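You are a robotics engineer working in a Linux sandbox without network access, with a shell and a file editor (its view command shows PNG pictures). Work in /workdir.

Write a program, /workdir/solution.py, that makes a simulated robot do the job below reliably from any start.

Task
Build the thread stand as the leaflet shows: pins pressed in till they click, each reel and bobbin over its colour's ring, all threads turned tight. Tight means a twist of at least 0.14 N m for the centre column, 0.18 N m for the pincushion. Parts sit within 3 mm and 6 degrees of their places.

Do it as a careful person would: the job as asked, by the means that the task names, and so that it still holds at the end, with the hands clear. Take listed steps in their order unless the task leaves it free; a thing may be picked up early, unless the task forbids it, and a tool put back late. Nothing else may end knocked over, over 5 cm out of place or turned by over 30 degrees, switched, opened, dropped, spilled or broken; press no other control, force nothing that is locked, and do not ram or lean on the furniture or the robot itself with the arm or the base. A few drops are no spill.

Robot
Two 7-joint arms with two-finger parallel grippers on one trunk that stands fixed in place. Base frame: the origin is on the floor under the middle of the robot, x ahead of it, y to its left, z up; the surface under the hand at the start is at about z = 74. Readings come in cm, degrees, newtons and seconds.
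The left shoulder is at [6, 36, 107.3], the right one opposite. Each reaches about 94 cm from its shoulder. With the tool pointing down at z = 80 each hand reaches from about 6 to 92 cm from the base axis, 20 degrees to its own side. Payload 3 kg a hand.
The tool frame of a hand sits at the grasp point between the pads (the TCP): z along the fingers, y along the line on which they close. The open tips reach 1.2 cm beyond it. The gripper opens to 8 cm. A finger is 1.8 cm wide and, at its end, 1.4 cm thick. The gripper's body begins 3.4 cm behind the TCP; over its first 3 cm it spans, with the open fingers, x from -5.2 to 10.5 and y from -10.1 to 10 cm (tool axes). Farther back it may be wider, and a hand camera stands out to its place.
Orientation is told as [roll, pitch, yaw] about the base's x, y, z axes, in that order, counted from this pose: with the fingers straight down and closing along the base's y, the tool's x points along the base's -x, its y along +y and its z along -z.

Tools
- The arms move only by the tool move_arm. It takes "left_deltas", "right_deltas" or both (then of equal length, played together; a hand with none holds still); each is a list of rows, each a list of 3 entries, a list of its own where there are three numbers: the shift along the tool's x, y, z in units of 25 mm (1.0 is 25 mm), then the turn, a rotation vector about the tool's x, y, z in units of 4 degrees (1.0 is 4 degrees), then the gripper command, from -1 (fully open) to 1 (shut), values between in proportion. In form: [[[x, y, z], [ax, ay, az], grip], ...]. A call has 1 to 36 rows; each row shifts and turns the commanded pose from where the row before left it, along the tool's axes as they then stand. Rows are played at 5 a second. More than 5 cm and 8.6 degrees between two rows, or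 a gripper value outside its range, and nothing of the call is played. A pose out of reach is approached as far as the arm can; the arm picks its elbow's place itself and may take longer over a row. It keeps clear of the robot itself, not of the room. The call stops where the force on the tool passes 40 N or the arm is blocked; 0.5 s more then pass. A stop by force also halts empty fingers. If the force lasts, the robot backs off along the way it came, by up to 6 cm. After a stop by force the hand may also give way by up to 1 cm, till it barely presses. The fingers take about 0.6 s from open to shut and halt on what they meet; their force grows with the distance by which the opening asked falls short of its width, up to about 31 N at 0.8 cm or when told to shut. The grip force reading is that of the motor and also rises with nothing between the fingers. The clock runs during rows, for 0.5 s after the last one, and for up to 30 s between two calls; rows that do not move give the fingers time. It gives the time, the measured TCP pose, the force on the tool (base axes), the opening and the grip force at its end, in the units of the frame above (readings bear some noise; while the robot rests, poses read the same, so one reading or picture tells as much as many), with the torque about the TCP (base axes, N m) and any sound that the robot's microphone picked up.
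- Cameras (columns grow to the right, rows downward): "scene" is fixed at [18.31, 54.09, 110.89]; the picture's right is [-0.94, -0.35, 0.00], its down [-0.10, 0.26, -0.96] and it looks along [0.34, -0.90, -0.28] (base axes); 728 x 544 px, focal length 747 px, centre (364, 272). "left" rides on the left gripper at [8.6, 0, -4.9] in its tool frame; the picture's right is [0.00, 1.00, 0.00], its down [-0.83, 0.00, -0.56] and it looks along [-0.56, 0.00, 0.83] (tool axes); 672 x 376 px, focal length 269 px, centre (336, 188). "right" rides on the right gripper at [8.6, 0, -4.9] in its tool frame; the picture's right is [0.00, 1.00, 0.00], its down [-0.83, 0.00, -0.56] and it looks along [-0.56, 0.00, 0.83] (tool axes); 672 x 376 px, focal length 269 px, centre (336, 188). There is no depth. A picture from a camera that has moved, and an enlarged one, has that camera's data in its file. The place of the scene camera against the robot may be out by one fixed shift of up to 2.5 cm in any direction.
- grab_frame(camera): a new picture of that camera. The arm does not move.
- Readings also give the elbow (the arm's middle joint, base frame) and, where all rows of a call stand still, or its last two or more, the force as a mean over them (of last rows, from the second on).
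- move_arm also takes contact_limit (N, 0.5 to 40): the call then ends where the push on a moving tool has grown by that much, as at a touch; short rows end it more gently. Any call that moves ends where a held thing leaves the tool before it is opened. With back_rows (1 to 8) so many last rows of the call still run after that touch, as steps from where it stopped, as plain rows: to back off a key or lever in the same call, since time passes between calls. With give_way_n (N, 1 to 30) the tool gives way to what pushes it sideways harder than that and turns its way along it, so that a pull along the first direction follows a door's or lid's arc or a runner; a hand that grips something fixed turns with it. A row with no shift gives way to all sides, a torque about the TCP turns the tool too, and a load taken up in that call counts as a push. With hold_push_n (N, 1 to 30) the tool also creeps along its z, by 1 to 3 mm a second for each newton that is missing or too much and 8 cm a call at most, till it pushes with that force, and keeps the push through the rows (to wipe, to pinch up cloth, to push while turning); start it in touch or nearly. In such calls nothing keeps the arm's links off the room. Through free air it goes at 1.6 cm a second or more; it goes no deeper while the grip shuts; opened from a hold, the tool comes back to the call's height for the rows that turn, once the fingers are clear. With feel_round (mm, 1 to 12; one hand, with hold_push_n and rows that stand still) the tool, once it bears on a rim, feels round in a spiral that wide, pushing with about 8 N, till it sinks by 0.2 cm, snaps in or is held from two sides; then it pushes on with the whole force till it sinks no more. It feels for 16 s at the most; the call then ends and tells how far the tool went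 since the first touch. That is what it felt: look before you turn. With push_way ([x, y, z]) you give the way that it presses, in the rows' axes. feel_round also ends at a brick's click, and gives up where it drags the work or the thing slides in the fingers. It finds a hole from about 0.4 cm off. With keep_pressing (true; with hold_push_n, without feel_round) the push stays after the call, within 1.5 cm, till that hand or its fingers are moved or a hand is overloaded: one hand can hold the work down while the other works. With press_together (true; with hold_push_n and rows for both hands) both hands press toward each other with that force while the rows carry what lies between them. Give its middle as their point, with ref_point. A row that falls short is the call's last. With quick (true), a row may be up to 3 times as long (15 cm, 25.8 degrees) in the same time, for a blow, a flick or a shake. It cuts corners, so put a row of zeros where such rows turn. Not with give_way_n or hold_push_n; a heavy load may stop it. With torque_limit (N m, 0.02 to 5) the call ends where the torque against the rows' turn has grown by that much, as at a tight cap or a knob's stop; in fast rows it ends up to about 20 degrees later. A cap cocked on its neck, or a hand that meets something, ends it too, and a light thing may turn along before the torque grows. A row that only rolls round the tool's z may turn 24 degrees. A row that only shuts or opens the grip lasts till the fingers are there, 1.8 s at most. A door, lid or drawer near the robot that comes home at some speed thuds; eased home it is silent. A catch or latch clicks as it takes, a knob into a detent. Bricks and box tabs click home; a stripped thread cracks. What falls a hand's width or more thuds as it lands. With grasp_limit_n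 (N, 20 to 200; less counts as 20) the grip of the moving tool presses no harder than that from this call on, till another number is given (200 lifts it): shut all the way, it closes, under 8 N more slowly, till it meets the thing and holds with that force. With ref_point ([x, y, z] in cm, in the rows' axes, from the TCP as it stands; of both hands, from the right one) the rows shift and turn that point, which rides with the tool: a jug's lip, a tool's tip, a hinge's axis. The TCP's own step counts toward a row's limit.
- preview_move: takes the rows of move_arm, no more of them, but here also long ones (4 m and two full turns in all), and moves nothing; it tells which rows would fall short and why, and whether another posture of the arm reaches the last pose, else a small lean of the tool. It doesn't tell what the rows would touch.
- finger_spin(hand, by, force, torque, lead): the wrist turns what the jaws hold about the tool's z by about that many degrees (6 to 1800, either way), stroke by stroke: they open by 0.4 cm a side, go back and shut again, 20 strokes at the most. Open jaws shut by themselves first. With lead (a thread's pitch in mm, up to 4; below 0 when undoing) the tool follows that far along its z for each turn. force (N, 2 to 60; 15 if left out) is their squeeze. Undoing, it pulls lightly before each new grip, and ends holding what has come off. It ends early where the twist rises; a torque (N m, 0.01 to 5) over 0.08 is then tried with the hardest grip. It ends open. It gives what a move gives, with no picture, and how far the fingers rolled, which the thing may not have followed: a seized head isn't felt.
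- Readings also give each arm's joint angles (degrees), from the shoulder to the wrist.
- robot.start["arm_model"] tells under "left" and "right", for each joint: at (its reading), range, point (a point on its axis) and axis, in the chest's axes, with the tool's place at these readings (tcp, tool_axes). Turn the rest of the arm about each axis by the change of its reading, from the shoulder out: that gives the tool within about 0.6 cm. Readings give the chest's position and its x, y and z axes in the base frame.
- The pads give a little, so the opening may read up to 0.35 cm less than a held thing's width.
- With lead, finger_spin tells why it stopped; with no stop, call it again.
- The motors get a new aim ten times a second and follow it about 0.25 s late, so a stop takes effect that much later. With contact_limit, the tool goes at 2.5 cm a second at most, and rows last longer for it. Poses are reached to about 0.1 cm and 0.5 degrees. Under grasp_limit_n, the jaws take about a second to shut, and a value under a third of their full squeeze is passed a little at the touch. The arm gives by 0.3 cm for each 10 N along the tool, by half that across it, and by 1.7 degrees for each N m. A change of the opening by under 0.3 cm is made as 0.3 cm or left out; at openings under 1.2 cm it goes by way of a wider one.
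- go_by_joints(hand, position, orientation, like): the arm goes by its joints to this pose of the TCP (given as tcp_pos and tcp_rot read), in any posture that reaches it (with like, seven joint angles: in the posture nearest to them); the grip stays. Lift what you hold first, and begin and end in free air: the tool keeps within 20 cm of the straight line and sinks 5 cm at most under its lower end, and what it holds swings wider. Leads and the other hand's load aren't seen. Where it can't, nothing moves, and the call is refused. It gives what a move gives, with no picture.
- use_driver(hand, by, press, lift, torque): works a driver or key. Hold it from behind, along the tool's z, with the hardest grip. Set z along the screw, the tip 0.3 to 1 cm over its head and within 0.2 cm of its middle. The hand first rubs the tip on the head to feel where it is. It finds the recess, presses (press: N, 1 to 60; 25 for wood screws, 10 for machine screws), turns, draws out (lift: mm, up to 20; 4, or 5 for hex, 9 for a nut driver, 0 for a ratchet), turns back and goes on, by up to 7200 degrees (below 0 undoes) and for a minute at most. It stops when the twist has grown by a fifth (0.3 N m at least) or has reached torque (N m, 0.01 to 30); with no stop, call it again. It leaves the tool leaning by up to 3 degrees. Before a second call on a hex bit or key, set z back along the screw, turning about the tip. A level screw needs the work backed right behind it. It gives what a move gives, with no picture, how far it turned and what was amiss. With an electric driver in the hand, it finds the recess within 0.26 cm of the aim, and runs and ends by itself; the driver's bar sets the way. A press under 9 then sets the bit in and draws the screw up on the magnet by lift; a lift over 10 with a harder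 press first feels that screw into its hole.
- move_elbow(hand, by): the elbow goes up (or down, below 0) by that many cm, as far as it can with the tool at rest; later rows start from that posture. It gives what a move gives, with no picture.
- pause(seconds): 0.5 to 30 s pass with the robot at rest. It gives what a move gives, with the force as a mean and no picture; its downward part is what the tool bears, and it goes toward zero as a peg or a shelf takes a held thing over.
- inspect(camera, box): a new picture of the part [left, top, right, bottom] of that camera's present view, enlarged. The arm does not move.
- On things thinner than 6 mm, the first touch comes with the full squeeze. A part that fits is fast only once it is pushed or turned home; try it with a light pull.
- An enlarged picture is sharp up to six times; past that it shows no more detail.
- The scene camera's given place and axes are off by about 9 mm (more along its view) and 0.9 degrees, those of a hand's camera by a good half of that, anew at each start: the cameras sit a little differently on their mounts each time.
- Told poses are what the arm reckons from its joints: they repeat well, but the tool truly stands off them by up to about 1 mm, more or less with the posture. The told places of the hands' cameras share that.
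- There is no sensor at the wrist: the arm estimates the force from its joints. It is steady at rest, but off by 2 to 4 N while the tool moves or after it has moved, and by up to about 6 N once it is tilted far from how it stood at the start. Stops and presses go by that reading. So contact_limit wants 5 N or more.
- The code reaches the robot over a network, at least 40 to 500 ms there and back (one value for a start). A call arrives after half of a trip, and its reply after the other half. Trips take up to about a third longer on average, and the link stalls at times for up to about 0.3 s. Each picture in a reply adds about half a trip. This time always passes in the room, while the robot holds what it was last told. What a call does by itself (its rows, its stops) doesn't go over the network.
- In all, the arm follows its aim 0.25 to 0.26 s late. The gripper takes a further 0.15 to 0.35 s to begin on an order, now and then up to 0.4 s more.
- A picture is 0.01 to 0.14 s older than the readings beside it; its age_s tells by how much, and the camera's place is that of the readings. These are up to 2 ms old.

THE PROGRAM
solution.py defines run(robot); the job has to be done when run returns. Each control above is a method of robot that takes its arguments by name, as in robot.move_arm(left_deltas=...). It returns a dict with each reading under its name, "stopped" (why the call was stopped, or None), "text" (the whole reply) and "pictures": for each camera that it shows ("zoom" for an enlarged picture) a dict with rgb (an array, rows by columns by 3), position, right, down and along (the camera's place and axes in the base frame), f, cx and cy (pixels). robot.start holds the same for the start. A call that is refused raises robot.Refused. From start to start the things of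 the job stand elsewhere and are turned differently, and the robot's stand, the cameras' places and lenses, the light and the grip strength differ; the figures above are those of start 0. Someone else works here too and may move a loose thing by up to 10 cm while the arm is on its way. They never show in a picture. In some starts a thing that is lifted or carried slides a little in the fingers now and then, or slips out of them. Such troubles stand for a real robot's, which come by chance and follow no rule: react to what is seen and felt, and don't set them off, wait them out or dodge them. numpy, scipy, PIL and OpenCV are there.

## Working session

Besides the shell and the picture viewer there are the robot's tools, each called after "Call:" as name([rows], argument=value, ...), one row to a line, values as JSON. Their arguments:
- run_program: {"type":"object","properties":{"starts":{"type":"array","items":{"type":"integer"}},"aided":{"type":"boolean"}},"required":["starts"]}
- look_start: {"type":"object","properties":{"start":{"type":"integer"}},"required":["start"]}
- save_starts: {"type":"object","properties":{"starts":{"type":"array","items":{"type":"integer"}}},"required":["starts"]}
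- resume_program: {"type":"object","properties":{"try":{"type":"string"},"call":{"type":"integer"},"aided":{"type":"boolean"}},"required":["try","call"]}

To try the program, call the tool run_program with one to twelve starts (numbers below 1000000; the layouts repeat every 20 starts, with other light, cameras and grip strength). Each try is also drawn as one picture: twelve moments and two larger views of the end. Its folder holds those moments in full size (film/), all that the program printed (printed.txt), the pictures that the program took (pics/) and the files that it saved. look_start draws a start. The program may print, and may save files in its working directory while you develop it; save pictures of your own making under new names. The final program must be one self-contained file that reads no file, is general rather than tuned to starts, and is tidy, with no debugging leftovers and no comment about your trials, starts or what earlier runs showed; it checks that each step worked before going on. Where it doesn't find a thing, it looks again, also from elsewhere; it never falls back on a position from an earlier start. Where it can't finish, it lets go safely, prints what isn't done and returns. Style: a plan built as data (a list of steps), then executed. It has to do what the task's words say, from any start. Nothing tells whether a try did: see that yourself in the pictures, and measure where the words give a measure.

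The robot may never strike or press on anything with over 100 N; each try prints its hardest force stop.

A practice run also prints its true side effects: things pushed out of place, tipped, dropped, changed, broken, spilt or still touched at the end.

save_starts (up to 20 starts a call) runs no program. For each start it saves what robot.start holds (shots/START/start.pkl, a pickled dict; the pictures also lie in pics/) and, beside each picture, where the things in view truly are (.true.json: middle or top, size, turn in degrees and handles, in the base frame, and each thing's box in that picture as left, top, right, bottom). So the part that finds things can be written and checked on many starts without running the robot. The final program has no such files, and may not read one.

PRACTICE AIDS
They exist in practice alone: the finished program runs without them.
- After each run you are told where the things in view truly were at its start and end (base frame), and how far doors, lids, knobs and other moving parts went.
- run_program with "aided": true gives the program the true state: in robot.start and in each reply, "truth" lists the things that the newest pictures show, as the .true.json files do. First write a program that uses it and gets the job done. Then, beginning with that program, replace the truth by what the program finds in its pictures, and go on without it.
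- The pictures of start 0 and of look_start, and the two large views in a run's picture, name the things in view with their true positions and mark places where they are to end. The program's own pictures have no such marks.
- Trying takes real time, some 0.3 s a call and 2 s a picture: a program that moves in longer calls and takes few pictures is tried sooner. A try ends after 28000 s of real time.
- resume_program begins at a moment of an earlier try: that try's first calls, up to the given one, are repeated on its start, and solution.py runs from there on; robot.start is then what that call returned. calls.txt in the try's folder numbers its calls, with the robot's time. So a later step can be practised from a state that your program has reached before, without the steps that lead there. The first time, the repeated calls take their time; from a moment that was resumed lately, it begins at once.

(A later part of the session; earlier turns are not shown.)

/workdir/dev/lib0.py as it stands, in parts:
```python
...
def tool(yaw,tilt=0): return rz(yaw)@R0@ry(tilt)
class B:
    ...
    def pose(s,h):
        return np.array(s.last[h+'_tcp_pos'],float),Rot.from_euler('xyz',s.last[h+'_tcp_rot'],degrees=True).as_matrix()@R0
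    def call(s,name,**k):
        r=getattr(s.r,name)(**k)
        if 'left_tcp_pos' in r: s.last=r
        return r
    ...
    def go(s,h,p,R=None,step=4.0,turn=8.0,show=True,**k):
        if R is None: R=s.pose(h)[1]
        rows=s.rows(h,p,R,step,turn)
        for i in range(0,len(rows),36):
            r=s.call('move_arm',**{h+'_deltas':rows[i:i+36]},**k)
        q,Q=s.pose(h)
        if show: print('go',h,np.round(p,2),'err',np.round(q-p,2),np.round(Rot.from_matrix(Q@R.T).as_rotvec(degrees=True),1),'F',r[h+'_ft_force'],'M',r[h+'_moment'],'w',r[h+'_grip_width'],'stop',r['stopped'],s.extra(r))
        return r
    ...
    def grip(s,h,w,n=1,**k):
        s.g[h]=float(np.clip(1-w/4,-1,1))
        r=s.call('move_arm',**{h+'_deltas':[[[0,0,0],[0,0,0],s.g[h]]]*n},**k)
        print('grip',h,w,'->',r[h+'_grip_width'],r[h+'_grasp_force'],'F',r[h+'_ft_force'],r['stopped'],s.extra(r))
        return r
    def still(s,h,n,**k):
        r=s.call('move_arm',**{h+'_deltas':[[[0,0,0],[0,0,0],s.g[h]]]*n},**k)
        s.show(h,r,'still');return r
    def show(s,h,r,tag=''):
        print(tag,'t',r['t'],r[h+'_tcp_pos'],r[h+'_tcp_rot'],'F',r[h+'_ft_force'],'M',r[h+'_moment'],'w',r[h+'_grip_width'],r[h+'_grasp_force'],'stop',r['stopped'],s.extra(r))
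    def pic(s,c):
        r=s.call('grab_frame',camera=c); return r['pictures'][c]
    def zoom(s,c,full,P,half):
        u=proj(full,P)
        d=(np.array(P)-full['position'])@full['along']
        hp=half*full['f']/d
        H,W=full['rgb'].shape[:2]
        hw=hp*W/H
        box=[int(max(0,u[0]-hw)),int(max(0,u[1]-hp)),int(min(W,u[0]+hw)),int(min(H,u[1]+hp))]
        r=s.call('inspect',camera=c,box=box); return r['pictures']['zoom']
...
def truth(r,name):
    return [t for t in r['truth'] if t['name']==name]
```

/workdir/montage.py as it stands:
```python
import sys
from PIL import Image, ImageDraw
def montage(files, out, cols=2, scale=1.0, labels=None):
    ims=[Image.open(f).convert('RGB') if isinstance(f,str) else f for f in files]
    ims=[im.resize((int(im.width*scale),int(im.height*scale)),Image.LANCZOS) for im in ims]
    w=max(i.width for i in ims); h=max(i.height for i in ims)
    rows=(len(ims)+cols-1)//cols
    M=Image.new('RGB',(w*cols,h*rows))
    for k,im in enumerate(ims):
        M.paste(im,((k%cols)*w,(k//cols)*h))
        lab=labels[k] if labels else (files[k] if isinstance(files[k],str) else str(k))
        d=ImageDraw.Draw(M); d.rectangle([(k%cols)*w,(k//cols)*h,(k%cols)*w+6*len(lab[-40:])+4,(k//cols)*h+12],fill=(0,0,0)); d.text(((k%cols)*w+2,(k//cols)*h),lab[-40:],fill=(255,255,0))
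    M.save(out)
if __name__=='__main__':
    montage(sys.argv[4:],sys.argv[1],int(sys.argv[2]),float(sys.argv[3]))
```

View /workdir/pics/m2.png

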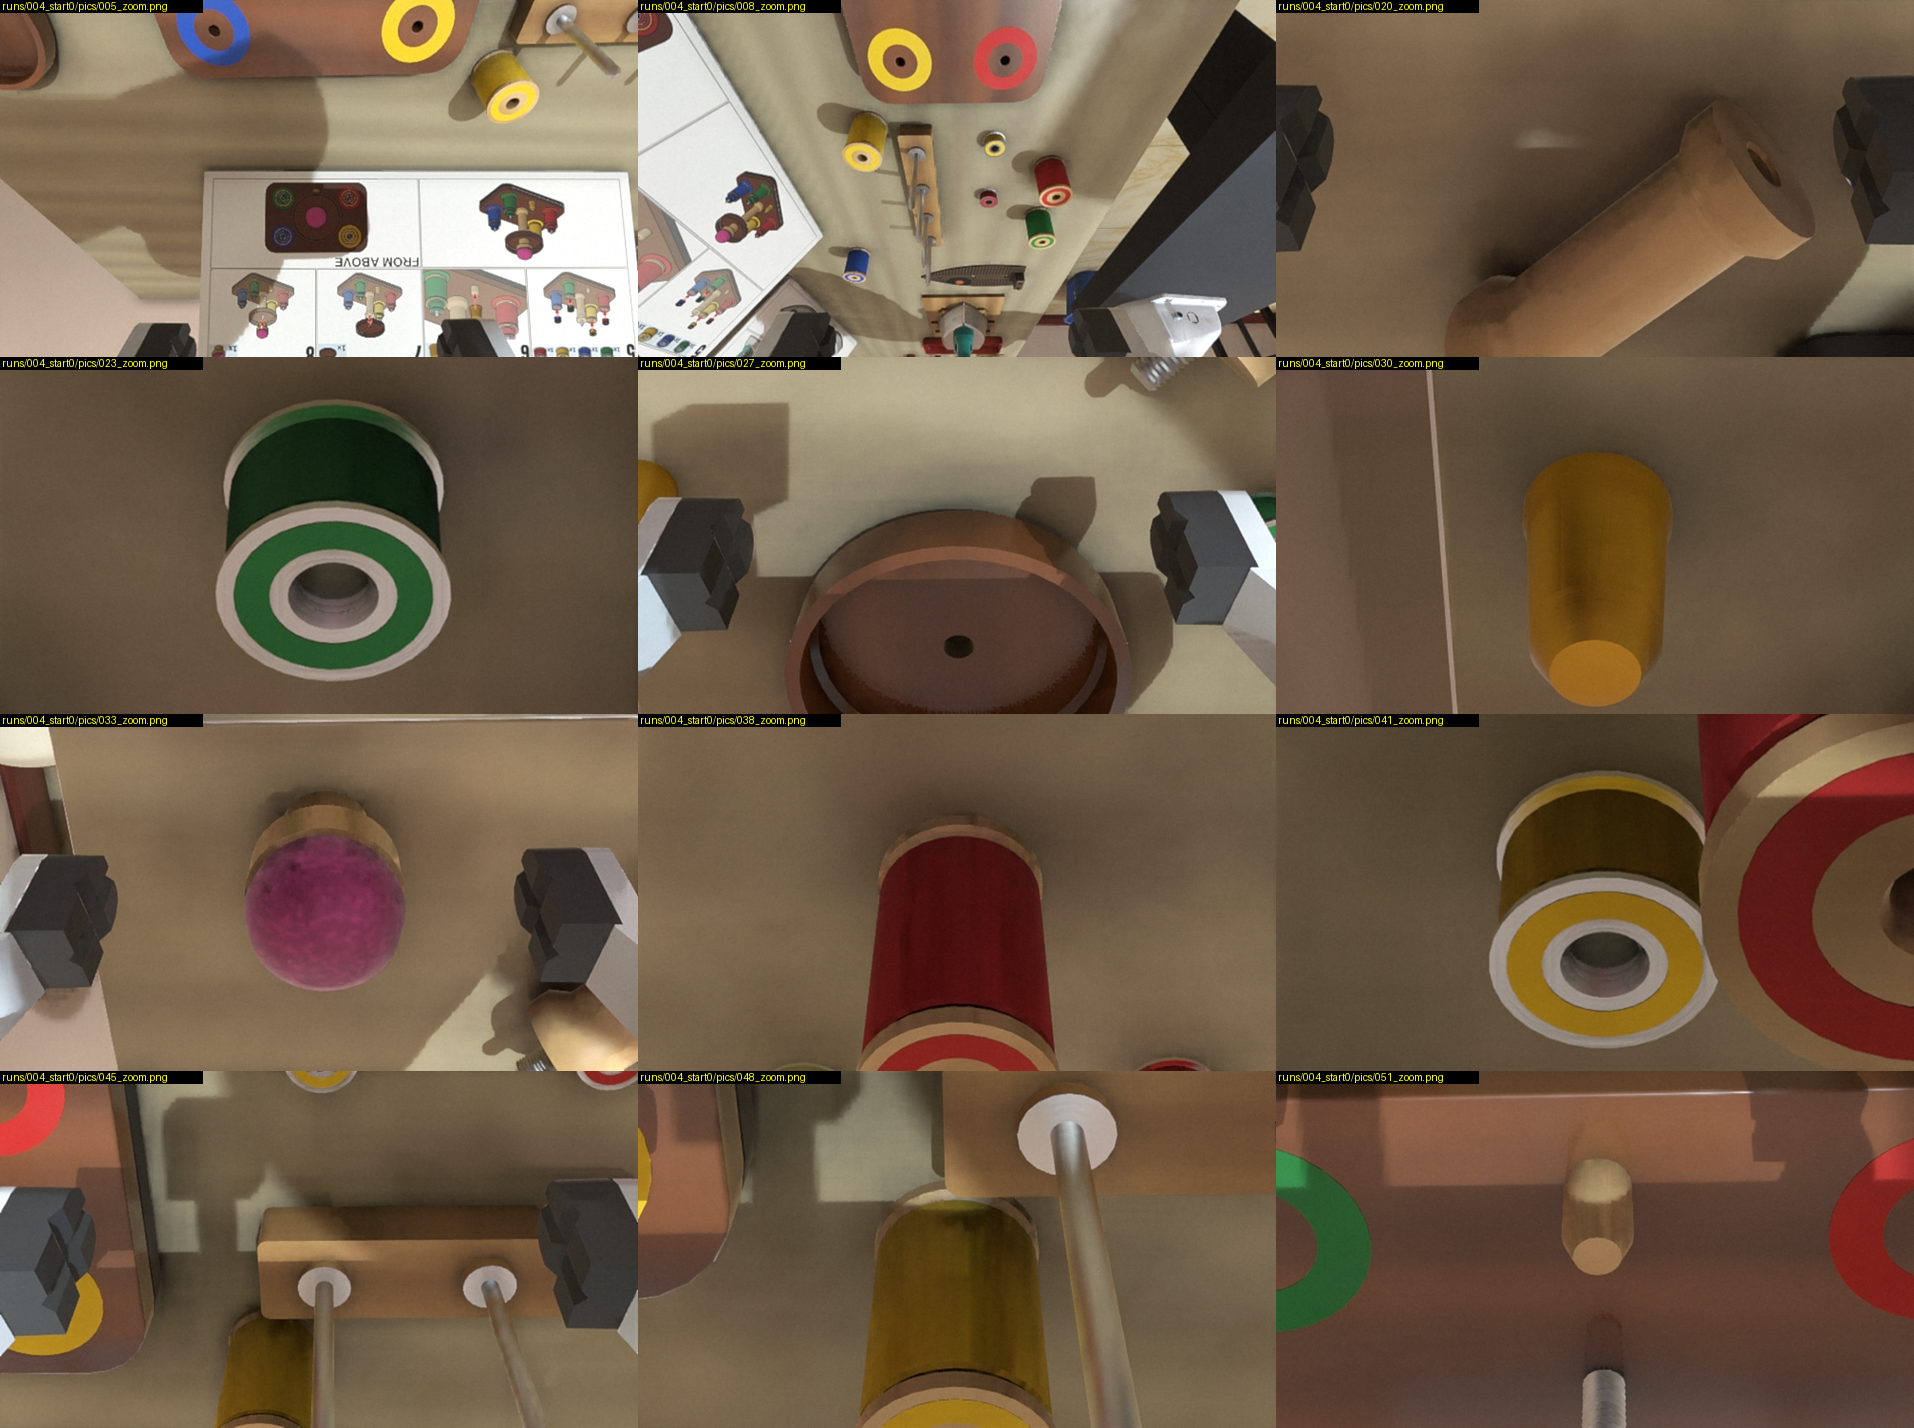

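```bash
cd /workdir; cat > solution.py <<'EOF'
import sys; sys.path.insert(0,'/workdir/dev')
from lib0 import *
def run(robot):
    b=B(robot); h='right'
    # start 1: column at (47.7,-47.3) yaw 57 ; base (66.1,-25.9)
    c=truth(robot.start,'centre column')[0]; base=truth(robot.start,'stand base')[0]
    a=np.radians(c['yaw']); d=np.array([np.cos(a),np.sin(a),0]); C=np.array(c['centre'])
    G=C+d*1.5
    b.go('left',[40,30,108],tool(0))
    # body leans to the stud end, camera underneath at pick
    R=tool(c['yaw']+180,-22)
    print(R,d)
    R=tool(c['yaw'],45)
    print(R)
    b.go(h,G+[0,0,15],R); b.grip(h,5)
    b.go(h,G-R[:,2]*5,R); b.go(h,G,R,step=1.5,contact_limit=8); b.grip(h,0); b.still(h,3)
    b.go(h,G+[0,0,15],R); f=b.pic(h); b.pic('scene')
    R2=tool(c['yaw']-57,-45)
    S=np.array([52,-42,74+6.6])
    b.go(h,S+[0,0,8],R2); b.go(h,S+[0,0,1],R2); f=b.pic(h); s=b.pic('scene'); b.zoom('scene',s,S,8)
    b.go(h,S-[0,0,0.6],R2,step=0.25,contact_limit=6)
    b.grip(h,5); b.go(h,S-R2[:,2]*6,R2); r=b.call('grab_frame',camera='scene'); print(truth(r,'centre column'))
    b.zoom('scene',s,S-[0,0,1.5],6)
    c=truth(r,'centre column')[0]; C=np.array(c['centre'])
    R=tool(0); G=np.array([C[0],C[1],82.7])
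    b.go(h,G+[0,0,8],R); b.pic(h); b.go(h,G,R,step=1.5,contact_limit=8); b.grip(h,0); b.still(h,3)
    b.zoom('scene',s,S-[0,0,1.5],6)
    b.go(h,G+[0,0,6],R); T=np.array([base['centre'][0],base['centre'][1],82.7])
    b.go(h,T+[0,0,6],R);b.go(h,T+[0,0,4.2],R); b.pic(h); b.zoom('scene',s,T-[0,0,1.5],7)
    b.go(h,T+[0,0,1.5],R,step=0.15,contact_limit=6); b.zoom('scene',s,T-[0,0,1.5],7)
    b.still(h,6,hold_push_n=5)
    for i in range(3):
        r=b.call('finger_spin',hand=h,by=360,force=20,torque=0.2,lead=1.0); b.show(h,r,'spin'); print(truth(r,'centre column'))
        b.zoom('scene',s,T-[0,0,1.5],7)
EOF
```

```text
(no output)
```

Call:
run_program(starts=[1], aided=true)

```text
start 1: the program ran to its end; ended at 136 s after 40 calls; force stops 0; side effects: none; picture: runs/005_start1/film.png
truly, at the start (base frame, cm): stand base middle [66.1, -25.9, 75.8], turned 31.0 degrees; red reel middle [82.9, 1.7, 76.1], turned -90.0 degrees; red bobbin middle [56.0, -44.9, 74.6], turned -18.0 degrees; yellow reel middle [54.8, 1.4, 76.1], turned 85.0 degrees; yellow bobbin middle [50.9, -11.5, 74.6], turned -3.0 degrees; blue reel middle [47.2, -6.0, 76.1], turned 7.0 degrees; blue bobbin middle [59.7, -10.9, 74.6], turned 132.0 degrees; green reel middle [69.2, 0.9, 76.1], turned -146.0 degrees; green bobbin middle [50.0, -34.7, 74.6], turned -175.0 degrees; thimble middle [59.4, -54.4, 75.1], turned 23.0 degrees; button dish middle [65.5, -44.5, 74.9], turned 90.0 degrees; reel pin middle [64.5, 3.5, 78.4], turned 90.0 degrees; reel pin middle [64.5, -1.5, 78.4], turned 90.0 degrees; reel pin middle [64.5, -6.5, 78.4], turned 90.0 degrees; reel pin middle [64.5, -11.5, 78.4], turned 90.0 degrees; centre column middle [47.7, -47.3, 75.6],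 turned 57.0 degrees
truly, at the end (base frame, cm): stand base middle [66.1, -25.9, 75.8], turned 31.0 degrees; red reel middle [82.9, 1.7, 76.1], turned -90.0 degrees; red bobbin middle [56.0, -44.9, 74.6], turned -18.0 degrees; yellow reel middle [54.8, 1.4, 76.1], turned 85.0 degrees; yellow bobbin middle [50.9, -11.5, 74.6], turned -3.0 degrees; blue reel middle [47.2, -6.0, 76.1], turned 7.0 degrees; blue bobbin middle [59.7, -10.9, 74.6], turned 132.0 degrees; green reel middle [69.2, 0.9, 76.1], turned -146.0 degrees; green bobbin middle [50.0, -34.7, 74.6], turned -175.0 degrees; thimble middle [59.4, -54.4, 75.1], turned 23.0 degrees; button dish middle [65.5, -44.5, 74.9], turned 90.0 degrees; reel pin middle [64.5, 3.5, 78.4], turned 90.0 degrees; reel pin middle [64.5, -1.5, 78.4], turned 90.0 degrees; reel pin middle [64.5, -6.5, 78.4], turned 90.0 degrees; reel pin middle [64.5, -11.5, 78.4], turned 90.0 degrees; centre column middle [66.1, -25.9, 81.4], turned 175.0 degrees
.0]"]
grip right 0 -> 3.06 44.2 F [0.5, 0.0, 0.5] None ["right joints allow a turn about the tool's z of: [120.0, -250.0]"]
still t 34.0 [51.93, -41.99, 82.65] [-0.3, 0.2, 0.3] F [0.3, 0.0, 0.6] M [-0.1, -0.05, -0.03] w 3.06 43.7 stop None ["right joints allow a turn about the tool's z of: [120.0, -250.0]"]
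go right [ 51.9 -42.   88.7] err [-0.03  0.02 -0.04] [-0.1 -0.2 -0.3] F [-0.8, -0.8, -1.4] M [-0.07, 0.22, 0.01] w 3.06 stop None ["right joints allow a turn about the tool's z of: [110.0, -250.0]"]
go right [ 66.1 -25.9  88.7] err [ 0.09 -0.05  0.07] [ 0.3 -0.1  0.1] F [-1.2, -0.6, -0.5] M [-0.15, -0.08, 0.14] w 3.06 stop None ["right joints allow a turn about the tool's z of: [100.0, -260.0]"]
go right [ 66.1 -25.9  86.9] err [-0.05  0.04  0.04] [ 0.3 -0.1  0.1] F [-0.8, -1.3, 0.3] M [-0.06, 0.02, 0.06] w 3.06 stop None ["right joints allow a turn about the tool's z of: [140.0, -260.0]"]
go right [ 66.1 -25.9  84.2] err [-0.05  0.07  1.15] [-0.2  0.3 -0.4] F [-0.5, 0.9, 0.6] M [-0.14, 0.0, -0.04] w 3.06 stop stopped in row 13 (right hand): the force on the tool changed by as much as was asked; the commanded pose now lies on the row's line, as far along as the tool got ["right joints allow a turn about the tool's z of: [140.0, -260.0]", "stopped in row 13 (right hand): the force on the tool changed by as much as was asked; the commanded pose now lies on the row's line, as far along as the tool got"]
still t 43.6 [66.04, -25.83, 85.35] [-0.1, 0.2, -0.4] F [0.7, 3.0, 5.0] M [-0.15, 0.03, -0.02] w 3.06 43.7 stop None ["right joints allow a turn about the tool's z of: [140.0, -260.0]"]
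spin t 74.4 [66.08, -25.83, 85.06] [-0.1, 0.2, -0.3] F [-0.1, -0.3, -0.2] M [-0.05, 0.07, 0.03] w 4.78 0.0 stop None ['fingers rolled: 360.0', 'strokes: 4']
[{'name': 'centre column', 'centre': [66.1, -25.9, 81.7], 'size': [3.2, 3.2, 10.2], 'yaw': 176.0, 'tilt': 0, 'foot_top_z': [76.6, 86.8]}]
spin t 105.0 [65.95, -25.82, 84.95] [-0.3, 0.7, -0.2] F [-0.4, 0.3, -1.5] M [-0.15, 0.16, -0.17] w 4.78 0.1 stop None ['fingers rolled: 360.0', 'strokes: 4']
[{'name': 'centre column', 'centre': [66.1, -25.9, 81.6], 'size': [3.2, 3.2, 10.2], 'yaw': 176.0, 'tilt': 0, 'foot_top_z': [76.5, 86.7]}]
spin t 135.9 [65.98, -25.82, 84.89] [-0.8, 0.4, -0.4] F [-0.7, -0.5, -0.3] M [-0.04, 0.09, -0.08] w 4.8 0.1 stop None ['fingers rolled: 360.0', 'strokes: 4']
[{'name': 'centre column', 'centre': [66.1, -25.9, 81.4], 'size': [3.2, 3.2, 10.2], 'yaw': 175.0, 'tilt': 0, 'foot_top_z': [76.3, 86.5]}]
```

```bash
cd /workdir; sed -i 's/if not l.startswith((.left_.,.right_.,.chest.,.t:.))/if not l.startswith(("left_","right_","chest","t:","left joints","right joints","stopped in"))/; s/r\[.stopped.\]/(r["stopped"] or "-")[:60]/g' dev/lib0.py; cut -c1-200 runs/005_start1/printed.txt | sed 's/\["right joints.*//' | head -32; ls runs/005_start1/pics/*.png | tr '\n' ' '; python3 montage.py pics/m2.png 4 0.68 $(ls runs/005_start1/pics/*.png | sed -n '4,20p' | grep -v scene)
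```

```text
go left [ 40  30 108] err [-0.02  0.05  0.02] [-0.1 -0.3 -0.2] F [0.3, 0.9, -0.2] M [-0.01, 0.0, -0.02] w 8.0 stop None ["left joints allow a turn about the tool's z of: [270.0, -160.0]"]
[[ 0.50498052  0.83867057 -0.20402537]
 [ 0.77760181 -0.54463904 -0.31417152]
 [-0.37460659  0.         -0.92718385]] [0.54463904 0.83867057 0.        ]
[[-0.38511795 -0.83867057 -0.38511795]
 [-0.59302965  0.54463904 -0.59302965]
 [ 0.70710678  0.         -0.70710678]]
go right [ 48.52 -46.04  90.6 ] err [ 0.04 -0.02  0.07] [0.1 0.1 0.2] F [-1.5, 0.4, 0.6] M [-0.26, 0.15, 0.06] w 8.0 stop None 
grip right 5 -> 4.99 0.1 F [-1.7, 0.1, 0.1] None 
go right [ 50.44 -43.08  79.14] err [-0.01  0.01  0.01] [-0.   0.1  0. ] F [-0.4, -0.9, 1.6] M [-0.1, 0.21, -0.07] w 4.99 stop None 
go right [ 48.52 -46.04  75.6 ] err [-0.01 -0.01  0.02] [0.2 0.1 0.1] F [-0.6, 1.2, 2.0] M [-0.1, 0.08, 0.07] w 4.99 stop None 
grip right 0 -> 2.3 43.6 F [-0.9, 0.6, 1.5] None 
still t 12.8 [48.52, -46.05, 75.62] [0.1, 44.9, 56.8] F [-0.9, 0.6, 1.6] M [-0.16, 0.1, 0.08] w 2.3 43.8 stop None 
go right [ 48.52 -46.04  90.6 ] err [-0.17  0.07 -0.03] [-0.1 -0.1 -0.1] F [-0.6, 0.6, -0.1] M [-0.28, 0.11, 0.07] w 2.3 stop None 
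go right [ 52.  -42.   88.6] err [ 0.12 -0.02 -0.04] [-0.   0.2  0.3] F [-0.7, 0.2, -1.6] M [-0.28, -0.11, 0.18] w 2.3 stop None 
go right [ 52.  -42.   81.6] err [-0.04 -0.02 -0.04] [-0.2 -0.6 -0.2] F [-1.5, 0.6, -0.3] M [-0.03, -0.16, 0.26] w 2.3 stop None 
go right [ 52. -42.  80.] err [-0.02  0.02  0.53] [ 0.1  0.2 -0.1] F [-1.6, 0.4, 0.8] M [-0.07, -0.14, 0.29] w 2.3 stop stopped in row 7 (right hand): the force on the tool changed by as much as was a
grip right 5 -> 4.99 0.0 F [-1.5, 0.6, 0.3] None 
go right [ 47.76 -42.    84.84] err [ 0.03 -0.03 -0.  ] [ 0.   0.2 -0.2] F [0.3, 0.0, -0.9] M [-0.02, -0.13, 0.3] w 4.99 stop None 
[{'name': 'centre column', 'centre': [51.9, -42.0, 79.1], 'size': [3.2, 3.2, 10.2], 'yaw': 177.0, 'tilt': 0, 'foot_top_z': [74.0, 84.2]}]
go right [ 51.9 -42.   90.7] err [-0.09  0.04  0.02] [ 0.1 -0.2  0.3] F [-1.4, -0.1, -0.1] M [-0.11, -0.05, -0.02] w 4.99 stop None 
go right [ 51.9 -42.   82.7] err [0.03 0.01 0.  ] [-0.3  0.2  0.2] F [0.4, 0.0, 0.2] M [-0.14, -0.01, 0.05] w 4.99 stop None 
grip right 0 -> 3.06 44.2 F [0.5, 0.0, 0.5] None 
still t 34.0 [51.93, -41.99, 82.65] [-0.3, 0.2, 0.3] F [0.3, 0.0, 0.6] M [-0.1, -0.05, -0.03] w 3.06 43.7 stop None 
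go right [ 51.9 -42.   88.7] err [-0.03  0.02 -0.04] [-0.1 -0.2 -0.3] F [-0.8, -0.8, -1.4] M [-0.07, 0.22, 0.01] w 3.06 stop None 
go right [ 66.1 -25.9  88.7] err [ 0.09 -0.05  0.07] [ 0.3 -0.1  0.1] F [-1.2, -0.6, -0.5] M [-0.15, -0.08, 0.14] w 3.06 stop None 
go right [ 66.1 -25.9  86.9] err [-0.05  0.04  0.04] [ 0.3 -0.1  0.1] F [-0.8, -1.3, 0.3] M [-0.06, 0.02, 0.06] w 3.06 stop None 
go right [ 66.1 -25.9  84.2] err [-0.05  0.07  1.15] [-0.2  0.3 -0.4] F [-0.5, 0.9, 0.6] M [-0.14, 0.0, -0.04] w 3.06 stop stopped in row 13 (right hand): the force on the tool changed by as much as w
still t 43.6 [66.04, -25.83, 85.35] [-0.1, 0.2, -0.4] F [0.7, 3.0, 5.0] M [-0.15, 0.03, -0.02] w 3.06 43.7 stop None 
spin t 74.4 [66.08, -25.83, 85.06] [-0.1, 0.2, -0.3] F [-0.1, -0.3, -0.2] M [-0.05, 0.07, 0.03] w 4.78 0.0 stop None ['fingers rolled: 360.0', 'strokes: 4']
[{'name': 'centre column', 'centre': [66.1, -25.9, 81.7], 'size': [3.2, 3.2, 10.2], 'yaw': 176.0, 'tilt': 0, 'foot_top_z': [76.6, 86.8]}]
spin t 105.0 [65.95, -25.82, 84.95] [-0.3, 0.7, -0.2] F [-0.4, 0.3, -1.5] M [-0.15, 0.16, -0.17] w 4.78 0.1 stop None ['fingers rolled: 360.0', 'strokes: 4']
runs/005_start1/pics/000_left.png runs/005_start1/pics/000_right.png runs/005_start1/pics/000_scene.png runs/005_start1/pics/011_right.png runs/005_start1/pics/012_scene.png runs/005_start1/pics/016_right.png runs/005_start1/pics/017_scene.png runs/005_start1/pics/018_zoom.png runs/005_start1/pics/022_scene.png runs/005_start1/pics/023_zoom.png runs/005_start1/pics/025_right.png runs/005_start1/pics/030_zoom.png runs/005_start1/pics/035_right.png runs/005_start1/pics/036_zoom.png runs/005_start1/pics/038_zoom.png runs/005_start1/pics/043_zoom.png runs/005_start1/pics/046_zoom.png runs/005_start1/pics/049_zoom.png 
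```

View /workdir/pics/m2.png

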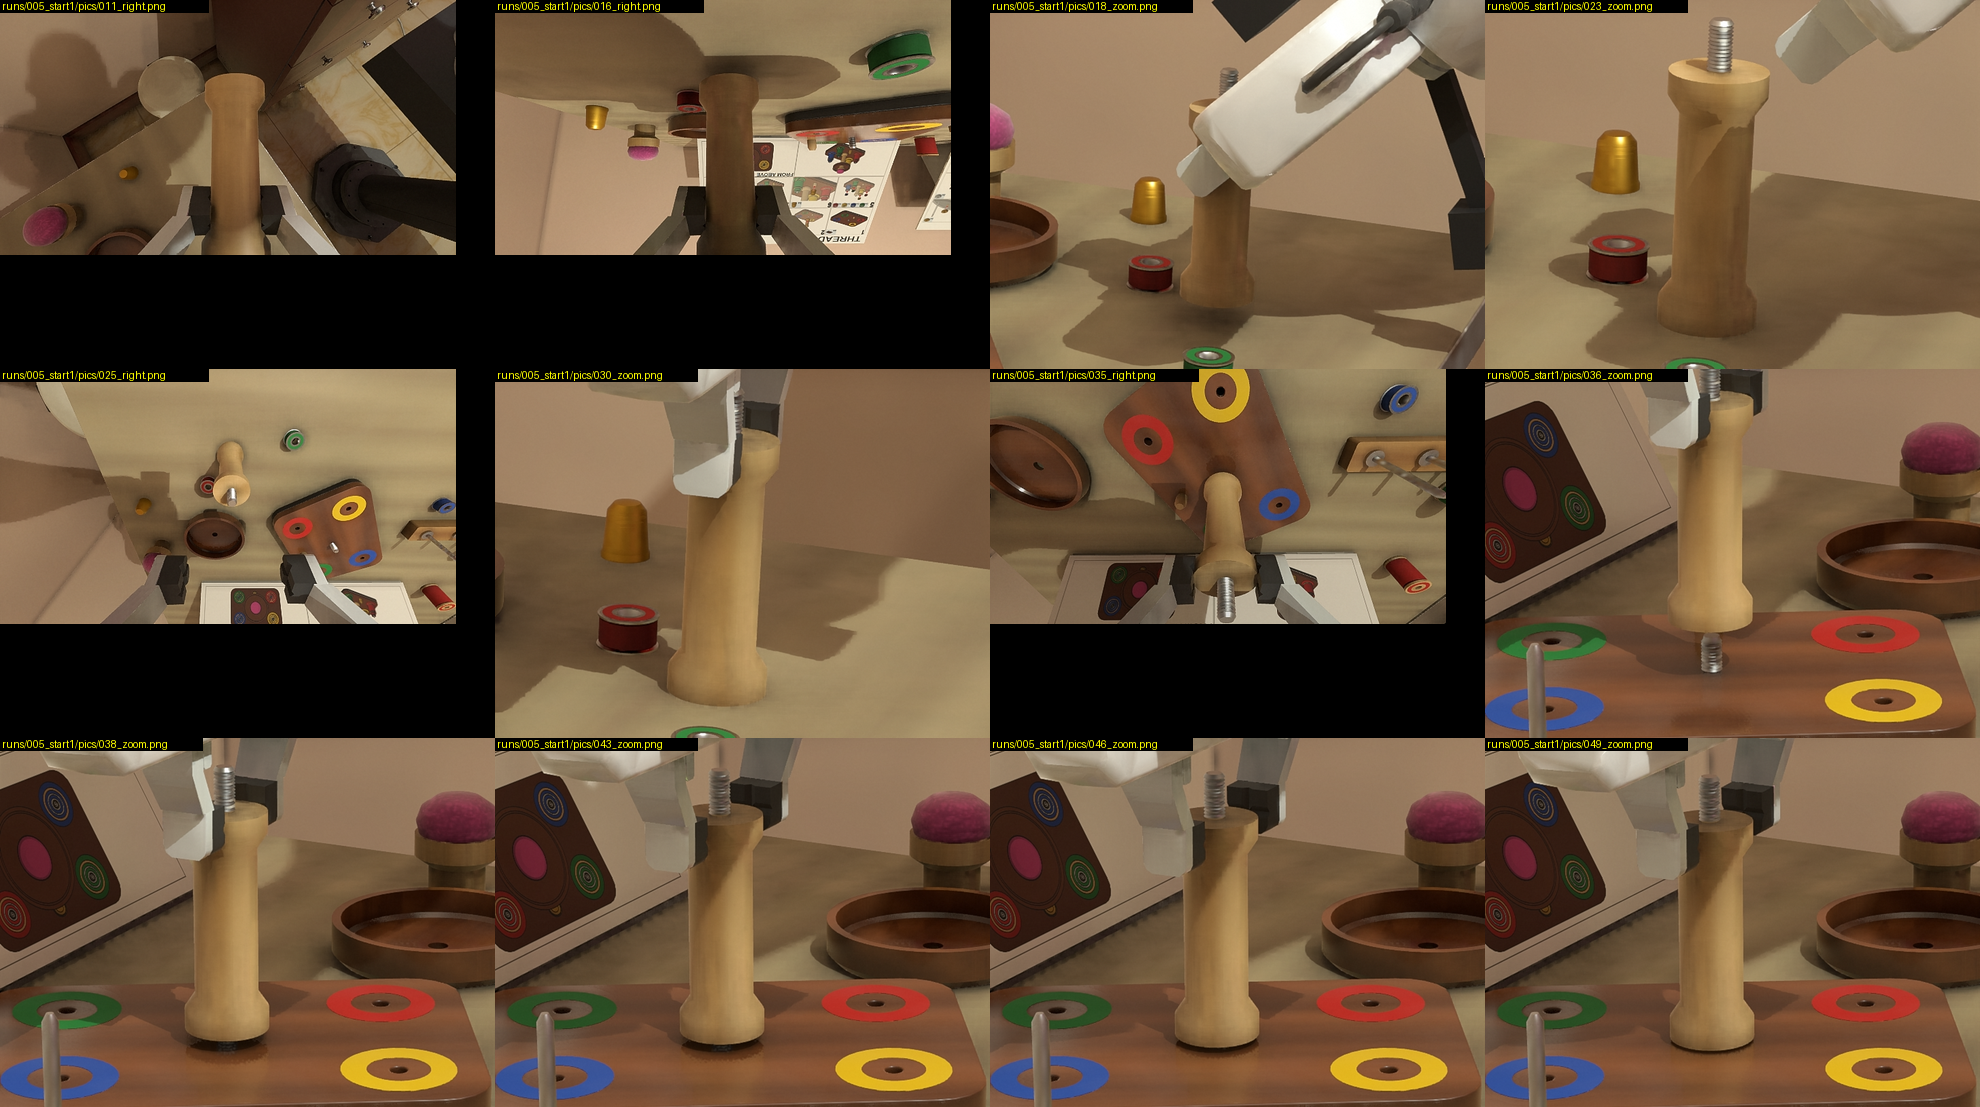

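```bash
cd /workdir; tail -5 runs/005_start1/calls.txt; cat > solution.py <<'EOF'
import sys; sys.path.insert(0,'/workdir/dev')
from lib0 import *
def run(robot):
    b=B(robot); h='right'; b.g[h]=1-4.8/4
    b.last=b.call('pause',seconds=0.5)
    s=b.pic('scene'); T=np.array([66.1,-25.9,82.7])
    for i in range(3):
        r=b.call('finger_spin',hand=h,by=720,force=20,torque=0.2,lead=1.25); b.show(h,r,'spin'); 
        if i==0: print(r['text'], r.keys())
        r2=b.call('grab_frame',camera='scene'); print(truth(r2,'centre column'),truth(r2,'stand base'))
        if r['fingers rolled']<600: break
    b.zoom('scene',s,T-[0,0,1.5],7)
    # measure torque directly
    b.grip(h,0); b.still(h,4)
    p,R=b.pose(h)
    for k in range(8):
        r=b.call('move_arm',right_deltas=[[[0,0,0],[0,0,0.25],1]]+[[[0,0,0],[0,0,0],1]]*2); b.show(h,r,'twist')
    r2=b.call('grab_frame',camera='scene'); print(truth(r2,'centre column'),truth(r2,'stand base'))
    b.grip(h,5); b.still(h,3)
    p,R=b.pose(h); b.go(h,p+[0,0,8],tool(0))
    # pin
    P=np.array([64.5,-11.5,81.2]); R=tool(0)
    b.grip(h,2.5); b.go(h,P+[0,0,10],R); b.go(h,P+[0,0,3],R); b.pic(h); b.go(h,P,R,step=1.5,contact_limit=8); b.grip(h,0); b.still(h,3)
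    b.go(h,P+[0,0,3],R,step=0.5); b.go(h,P+[0,0,8],R); b.pic(h); b.zoom('scene',s,P+[0,0,5],5)
EOF
```

```text
36 74.5 s inspect
37 105.0 s finger_spin
38 105.2 s inspect
39 135.9 s finger_spin
40 136.0 s inspect
```

Call:
resume_program(try="runs/005_start1", call=40, aided=true)

```text
start 1: the program ran to its end; ended at 206 s after 30 calls; force stops 0; side effects: rs pin3 is still touched; picture: runs/006_start1/film.png
truly, at the start (base frame, cm): stand base middle [66.1, -25.9, 75.8], turned 31.0 degrees; red reel middle [82.9, 1.7, 76.1], turned -90.0 degrees; red bobbin middle [56.0, -44.9, 74.6], turned -18.0 degrees; yellow reel middle [54.8, 1.4, 76.1], turned 85.0 degrees; yellow bobbin middle [50.9, -11.5, 74.6], turned -3.0 degrees; blue reel middle [47.2, -6.0, 76.1], turned 7.0 degrees; blue bobbin middle [59.7, -10.9, 74.6], turned 132.0 degrees; green reel middle [69.2, 0.9, 76.1], turned -146.0 degrees; green bobbin middle [50.0, -34.7, 74.6], turned -175.0 degrees; thimble middle [59.4, -54.4, 75.1], turned 23.0 degrees; button dish middle [65.5, -44.5, 74.9], turned 90.0 degrees; reel pin middle [64.5, 3.5, 78.4], turned 90.0 degrees; reel pin middle [64.5, -1.5, 78.4], turned 90.0 degrees; reel pin middle [64.5, -6.5, 78.4], turned 90.0 degrees; reel pin middle [64.5, -11.5, 78.4], turned 90.0 degrees; centre column middle [47.7, -47.3, 75.6], turned 57.0 degrees
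truly, at the end (base frame, cm): stand base middle [66.1, -25.9, 75.8], turned 30.0 degrees; red reel middle [82.9, 1.7, 76.1], turned -90.0 degrees; red bobbin middle [56.0, -44.9, 74.6], turned -18.0 degrees; yellow reel middle [54.8, 1.4, 76.1], turned 85.0 degrees; yellow bobbin middle [50.9, -11.5, 74.6], turned -3.0 degrees; blue reel middle [47.2, -6.0, 76.1], turned 7.0 degrees; blue bobbin middle [59.7, -10.9, 74.6], turned 132.0 degrees; green reel middle [69.2, 0.9, 76.1], turned -146.0 degrees; green bobbin middle [50.0, -34.7, 74.6], turned -175.0 degrees; thimble middle [59.4, -54.4, 75.1], turned 23.0 degrees; button dish middle [65.5, -44.5, 74.9], turned 90.0 degrees; reel pin middle [64.5, 3.5, 78.4], turned 90.0 degrees; reel pin middle [64.5, -1.5, 78.4], turned 90.0 degrees; reel pin middle [64.5, -6.5, 78.4], turned 90.0 degrees; reel pin middle [64.6, -11.5, 86.4], turned 90.0 degrees; centre column middle [66.1, -25.9, 81.3], turned 176.0 degrees
- []
still t 180.0 [66.04, -25.89, 84.76] [0.2, 0.6, 62.1] F [-0.1, -1.5, -1.2] M [-0.02, 0.12, -0.07] w 3.07 44.3 stop - []
twist t 181.2 [66.04, -25.89, 84.76] [0.2, 0.6, 61.4] F [-0.2, -1.5, -0.8] M [0.05, 0.05, 0.18] w 3.07 43.6 stop - []
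twist t 182.4 [66.04, -25.89, 84.76] [0.2, 0.6, 60.4] F [-0.5, -1.5, -0.4] M [-0.12, 0.02, 0.22] w 3.07 43.8 stop - []
twist t 183.6 [66.05, -25.88, 84.76] [0.2, 0.6, 59.7] F [0.5, -1.5, -0.7] M [-0.11, -0.01, 0.39] w 3.07 43.6 stop - []
twist t 184.8 [66.05, -25.87, 84.76] [0.2, 0.6, 58.9] F [0.1, -1.3, -0.6] M [-0.03, 0.19, 0.3] w 3.07 44.1 stop - []
twist t 186.1 [66.05, -25.86, 84.76] [0.1, 0.6, 57.9] F [0.5, -1.2, -0.7] M [0.0, 0.29, 0.45] w 3.07 44.5 stop - []
twist t 187.3 [66.06, -25.86, 84.76] [0.1, 0.6, 57.0] F [0.1, -1.1, -0.5] M [0.0, 0.05, 0.6] w 3.07 44.2 stop - []
twist t 188.4 [66.06, -25.85, 84.76] [0.1, 0.6, 56.0] F [0.5, -0.8, -1.2] M [-0.06, 0.17, 0.66] w 3.07 44.0 stop - []
twist t 189.7 [66.07, -25.84, 84.76] [0.1, 0.6, 55.0] F [0.3, -1.3, -1.1] M [0.0, 0.18, 0.59] w 3.07 44.0 stop - []
[{'name': 'centre column', 'centre': [66.1, -25.9, 81.3], 'size': [3.2, 3.2, 10.2], 'yaw': 176.0, 'tilt': 0, 'foot_top_z': [76.2, 86.4]}] [{'name': 'stand base', 'centre': [66.1, -25.9, 75.8], 'size': [19.0, 13.2, 3.7], 'yaw': 30.0, 'tilt': 0, 'foot_top_z': [74.0, 77.7]}]
grip right 5 -> 4.98 0.1 F [-0.2, -1.2, -1.0] - []
still t 192.3 [66.07, -25.84, 84.76] [0.1, 0.6, 54.0] F [-0.1, -1.2, -1.1] M [0.03, 0.16, 0.09] w 4.98 0.1 stop - []
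go right [ 66.07 -25.84  92.76] err [-0.07 -0.03 -0.06] [0.2 0.  0.1] F [-0.9, 0.6, -1.1] M [-0.26, 0.0, 0.06] w 4.98 stop - []
grip right 2.5 -> 2.46 0.1 F [-0.4, 0.5, -1.5] - []
go right [ 64.5 -11.5  91.2] err [-0.09 -0.02  0.03] [-0.4 -0.1  0.2] F [-0.8, -0.7, -0.3] M [0.12, 0.02, -0.08] w 2.46 stop - []
go right [ 64.5 -11.5  84.2] err [ 0.09  0.04 -0.01] [0.2 0.  0. ] F [-0.4, 1.2, 0.3] M [-0.09, -0.06, -0.14] w 2.46 stop - []
go right [ 64.5 -11.5  81.2] err [-0.07 -0.03 -0.03] [ 0.2 -0.  -0.1] F [-0.8, 0.9, -1.0] M [-0.33, 0.01, 0.18] w 2.46 stop - []
grip right 0 -> 0.46 44.1 F [-0.7, 0.9, -1.2] - []
still t 202.5 [64.44, -11.53, 81.16] [0.2, 0.0, -0.1] F [-0.8, 1.0, -1.1] M [-0.33, 0.03, 0.18] w 0.46 43.6 stop - []
go right [ 64.5 -11.5  84.2] err [-0.02  0.   -0.03] [-0.5  0.2 -0.1] F [-1.0, -1.3, -0.9] M [0.15, 0.09, -0.03] w 0.46 stop - []
go right [ 64.5 -11.5  89.2] err [-0.02 -0.03 -0.01] [ 0.2 -0.  -0.1] F [-0.6, 0.5, -1.8] M [-0.15, -0.01, -0.04] w 0.46 stop - []
```

```bash
cd /workdir; cut -c1-400 runs/006_start1/printed.txt | head -36 | grep -v '^left_\|^chest'; python3 montage.py pics/m2.png 4 0.68 $(ls runs/006_start1/pics/*.png | grep -v scene | tail -4)
```

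```text
spin t 176.5 [66.04, -25.89, 84.76] [0.2, 0.6, 62.0] F [-0.2, -1.5, -1.2] M [-0.01, 0.1, -0.08] w 4.82 0.1 stop the twist at the wrist rose to the torque asked for ['fingers rolled: 355.0', 'strokes: 5', 'stopped: the twist at the wrist rose to the torque asked for']
t: 176.5
right_tcp_pos: [66.04, -25.89, 84.76]
right_tcp_rot: [0.2, 0.6, 62.0]
right_ft_force: [-0.2, -1.5, -1.2]
right_mean force: [-0.28, -1.4, -1.19]
right_moment: [-0.01, 0.1, -0.08]
right_grip_width: 4.82
right_grasp_force: 0.1
right_joint angles: [-2.6, 29.3, 12.4, 113.8, -10.4, 38.3, -45.5]
right_elbow: [28.59, -35.21, 130.91]
fingers rolled: 355.0
strokes: 5
stopped: the twist at the wrist rose to the torque asked for dict_keys(['stopped', 'text', 't', 'left_tcp_pos', 'left_tcp_rot', 'left_ft_force', 'left_mean force', 'left_moment', 'left_grip_width', 'left_grasp_force', 'left_joint angles', 'left_elbow', 'right_tcp_pos', 'right_tcp_rot', 'right_ft_force', 'right_mean force', 'right_moment', 'right_grip_width', 'right_grasp_force', 'right_joint angle
[{'name': 'centre column', 'centre': [66.1, -25.9, 81.3], 'size': [3.2, 3.2, 10.2], 'yaw': 178.0, 'tilt': 0, 'foot_top_z': [76.2, 86.4]}] [{'name': 'stand base', 'centre': [66.1, -25.9, 75.8], 'size': [19.0, 13.2, 3.7], 'yaw': 31.0, 'tilt': 0, 'foot_top_z': [74.0, 77.7]}]
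grip right 0 -> 3.07 44.2 F [-0.2, -1.4, -1.1] - []
still t 180.0 [66.04, -25.89, 84.76] [0.2, 0.6, 62.1] F [-0.1, -1.5, -1.2] M [-0.02, 0.12, -0.07] w 3.07 44.3 stop - []
twist t 181.2 [66.04, -25.89, 84.76] [0.2, 0.6, 61.4] F [-0.2, -1.5, -0.8] M [0.05, 0.05, 0.18] w 3.07 43.6 stop - []
twist t 182.4 [66.04, -25.89, 84.76] [0.2, 0.6, 60.4] F [-0.5, -1.5, -0.4] M [-0.12, 0.02, 0.22] w 3.07 43.8 stop - []
twist t 183.6 [66.05, -25.88, 84.76] [0.2, 0.6, 59.7] F [0.5, -1.5, -0.7] M [-0.11, -0.01, 0.39] w 3.07 43.6 stop - []
twist t 184.8 [66.05, -25.87, 84.76] [0.2, 0.6, 58.9] F [0.1, -1.3, -0.6] M [-0.03, 0.19, 0.3] w 3.07 44.1 stop - []
twist t 186.1 [66.05, -25.86, 84.76] [0.1, 0.6, 57.9] F [0.5, -1.2, -0.7] M [0.0, 0.29, 0.45] w 3.07 44.5 stop - []
twist t 187.3 [66.06, -25.86, 84.76] [0.1, 0.6, 57.0] F [0.1, -1.1, -0.5] M [0.0, 0.05, 0.6] w 3.07 44.2 stop - []
twist t 188.4 [66.06, -25.85, 84.76] [0.1, 0.6, 56.0] F [0.5, -0.8, -1.2] M [-0.06, 0.17, 0.66] w 3.07 44.0 stop - []
twist t 189.7 [66.07, -25.84, 84.76] [0.1, 0.6, 55.0] F [0.3, -1.3, -1.1] M [0.0, 0.18, 0.59] w 3.07 44.0 stop - []
```

View /workdir/pics/m2.png

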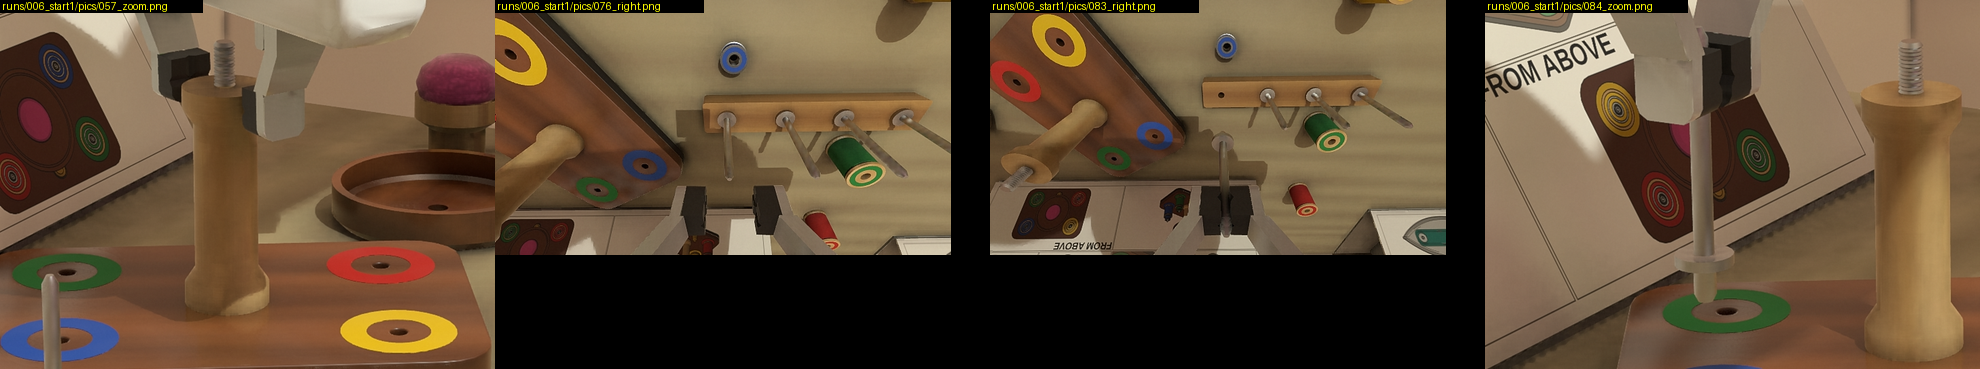

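```bash
cd /workdir; cat > dev/meas.py <<'EOF'
import json, glob, numpy as np, cv2
from PIL import Image
from scipy.optimize import least_squares
from scipy.ndimage import map_coordinates, gaussian_filter
from scipy.spatial.transform import Rotation as Rot
def load(fn):
    d=json.load(open(fn.replace('.png','.json')))
    for k in ('position','right','down','along'): d[k]=np.array(d[k],float)
    d['rgb']=np.array(Image.open(fn).convert('RGB')); d['fn']=fn
    return d
def cam(d,m):
    A=np.column_stack([d['right'],d['down'],d['along']]); u,_,v=np.linalg.svd(A); A=u@v
    return d['position']+A@m[:3], A@Rot.from_rotvec(m[3:6],degrees=True).as_matrix()
def proj(d,m,P):
    C,A=cam(d,m); q=(P-C)@A
    return np.stack([d['cx']-.5+d['f']*q[...,0]/q[...,2],d['cy']-.5+d['f']*q[...,1]/q[...,2]],-1)
def search(d,uv,n,k):
    if 'blur' not in d: d['blur']=gaussian_filter(d['rgb'].astype(float),(.7,.7,0))
    s=np.arange(-k-1,k+1.01,.25)
    pts=uv[:,None]+n[:,None]*s[None,:,None]
    prof=np.stack([map_coordinates(d['blur'][...,c],[pts[...,1],pts[...,0]],order=3,prefilter=True,mode='nearest') for c in range(3)],-1)
    g=np.linalg.norm(prof[:,4:]-prof[:,:-4],axis=-1); s=s[2:-2]
    i=g[:,1:-1].argmax(1)+1; r=np.arange(len(uv))
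    a,b,c=g[r,i-1],g[r,i],g[r,i+1]
    off=s[i]+.25*np.clip(.5*(a-c)/(a-2*b+c-1e-9),-1,1)
    H,W=d['rgb'].shape[:2]
    ok=(b>8)&(abs(off)<k)&(uv[:,0]>3)&(uv[:,1]>3)&(uv[:,0]<W-4)&(uv[:,1]<H-4)
    return uv+n*off[:,None],ok
EOF
ls runs/004_start0/pics/*right.png | tr '\n' ' '; python3 montage.py pics/m2.png 3 0.9 $(ls runs/004_start0/pics/*right.png | sed -n '1,5p;15p')
```

```text
runs/004_start0/pics/000_right.png runs/004_start0/pics/004_right.png runs/004_start0/pics/007_right.png runs/004_start0/pics/011_right.png runs/004_start0/pics/014_right.png runs/004_start0/pics/019_right.png runs/004_start0/pics/022_right.png runs/004_start0/pics/026_right.png runs/004_start0/pics/029_right.png runs/004_start0/pics/032_right.png runs/004_start0/pics/037_right.png runs/004_start0/pics/040_right.png runs/004_start0/pics/044_right.png runs/004_start0/pics/047_right.png runs/004_start0/pics/050_right.png 
```

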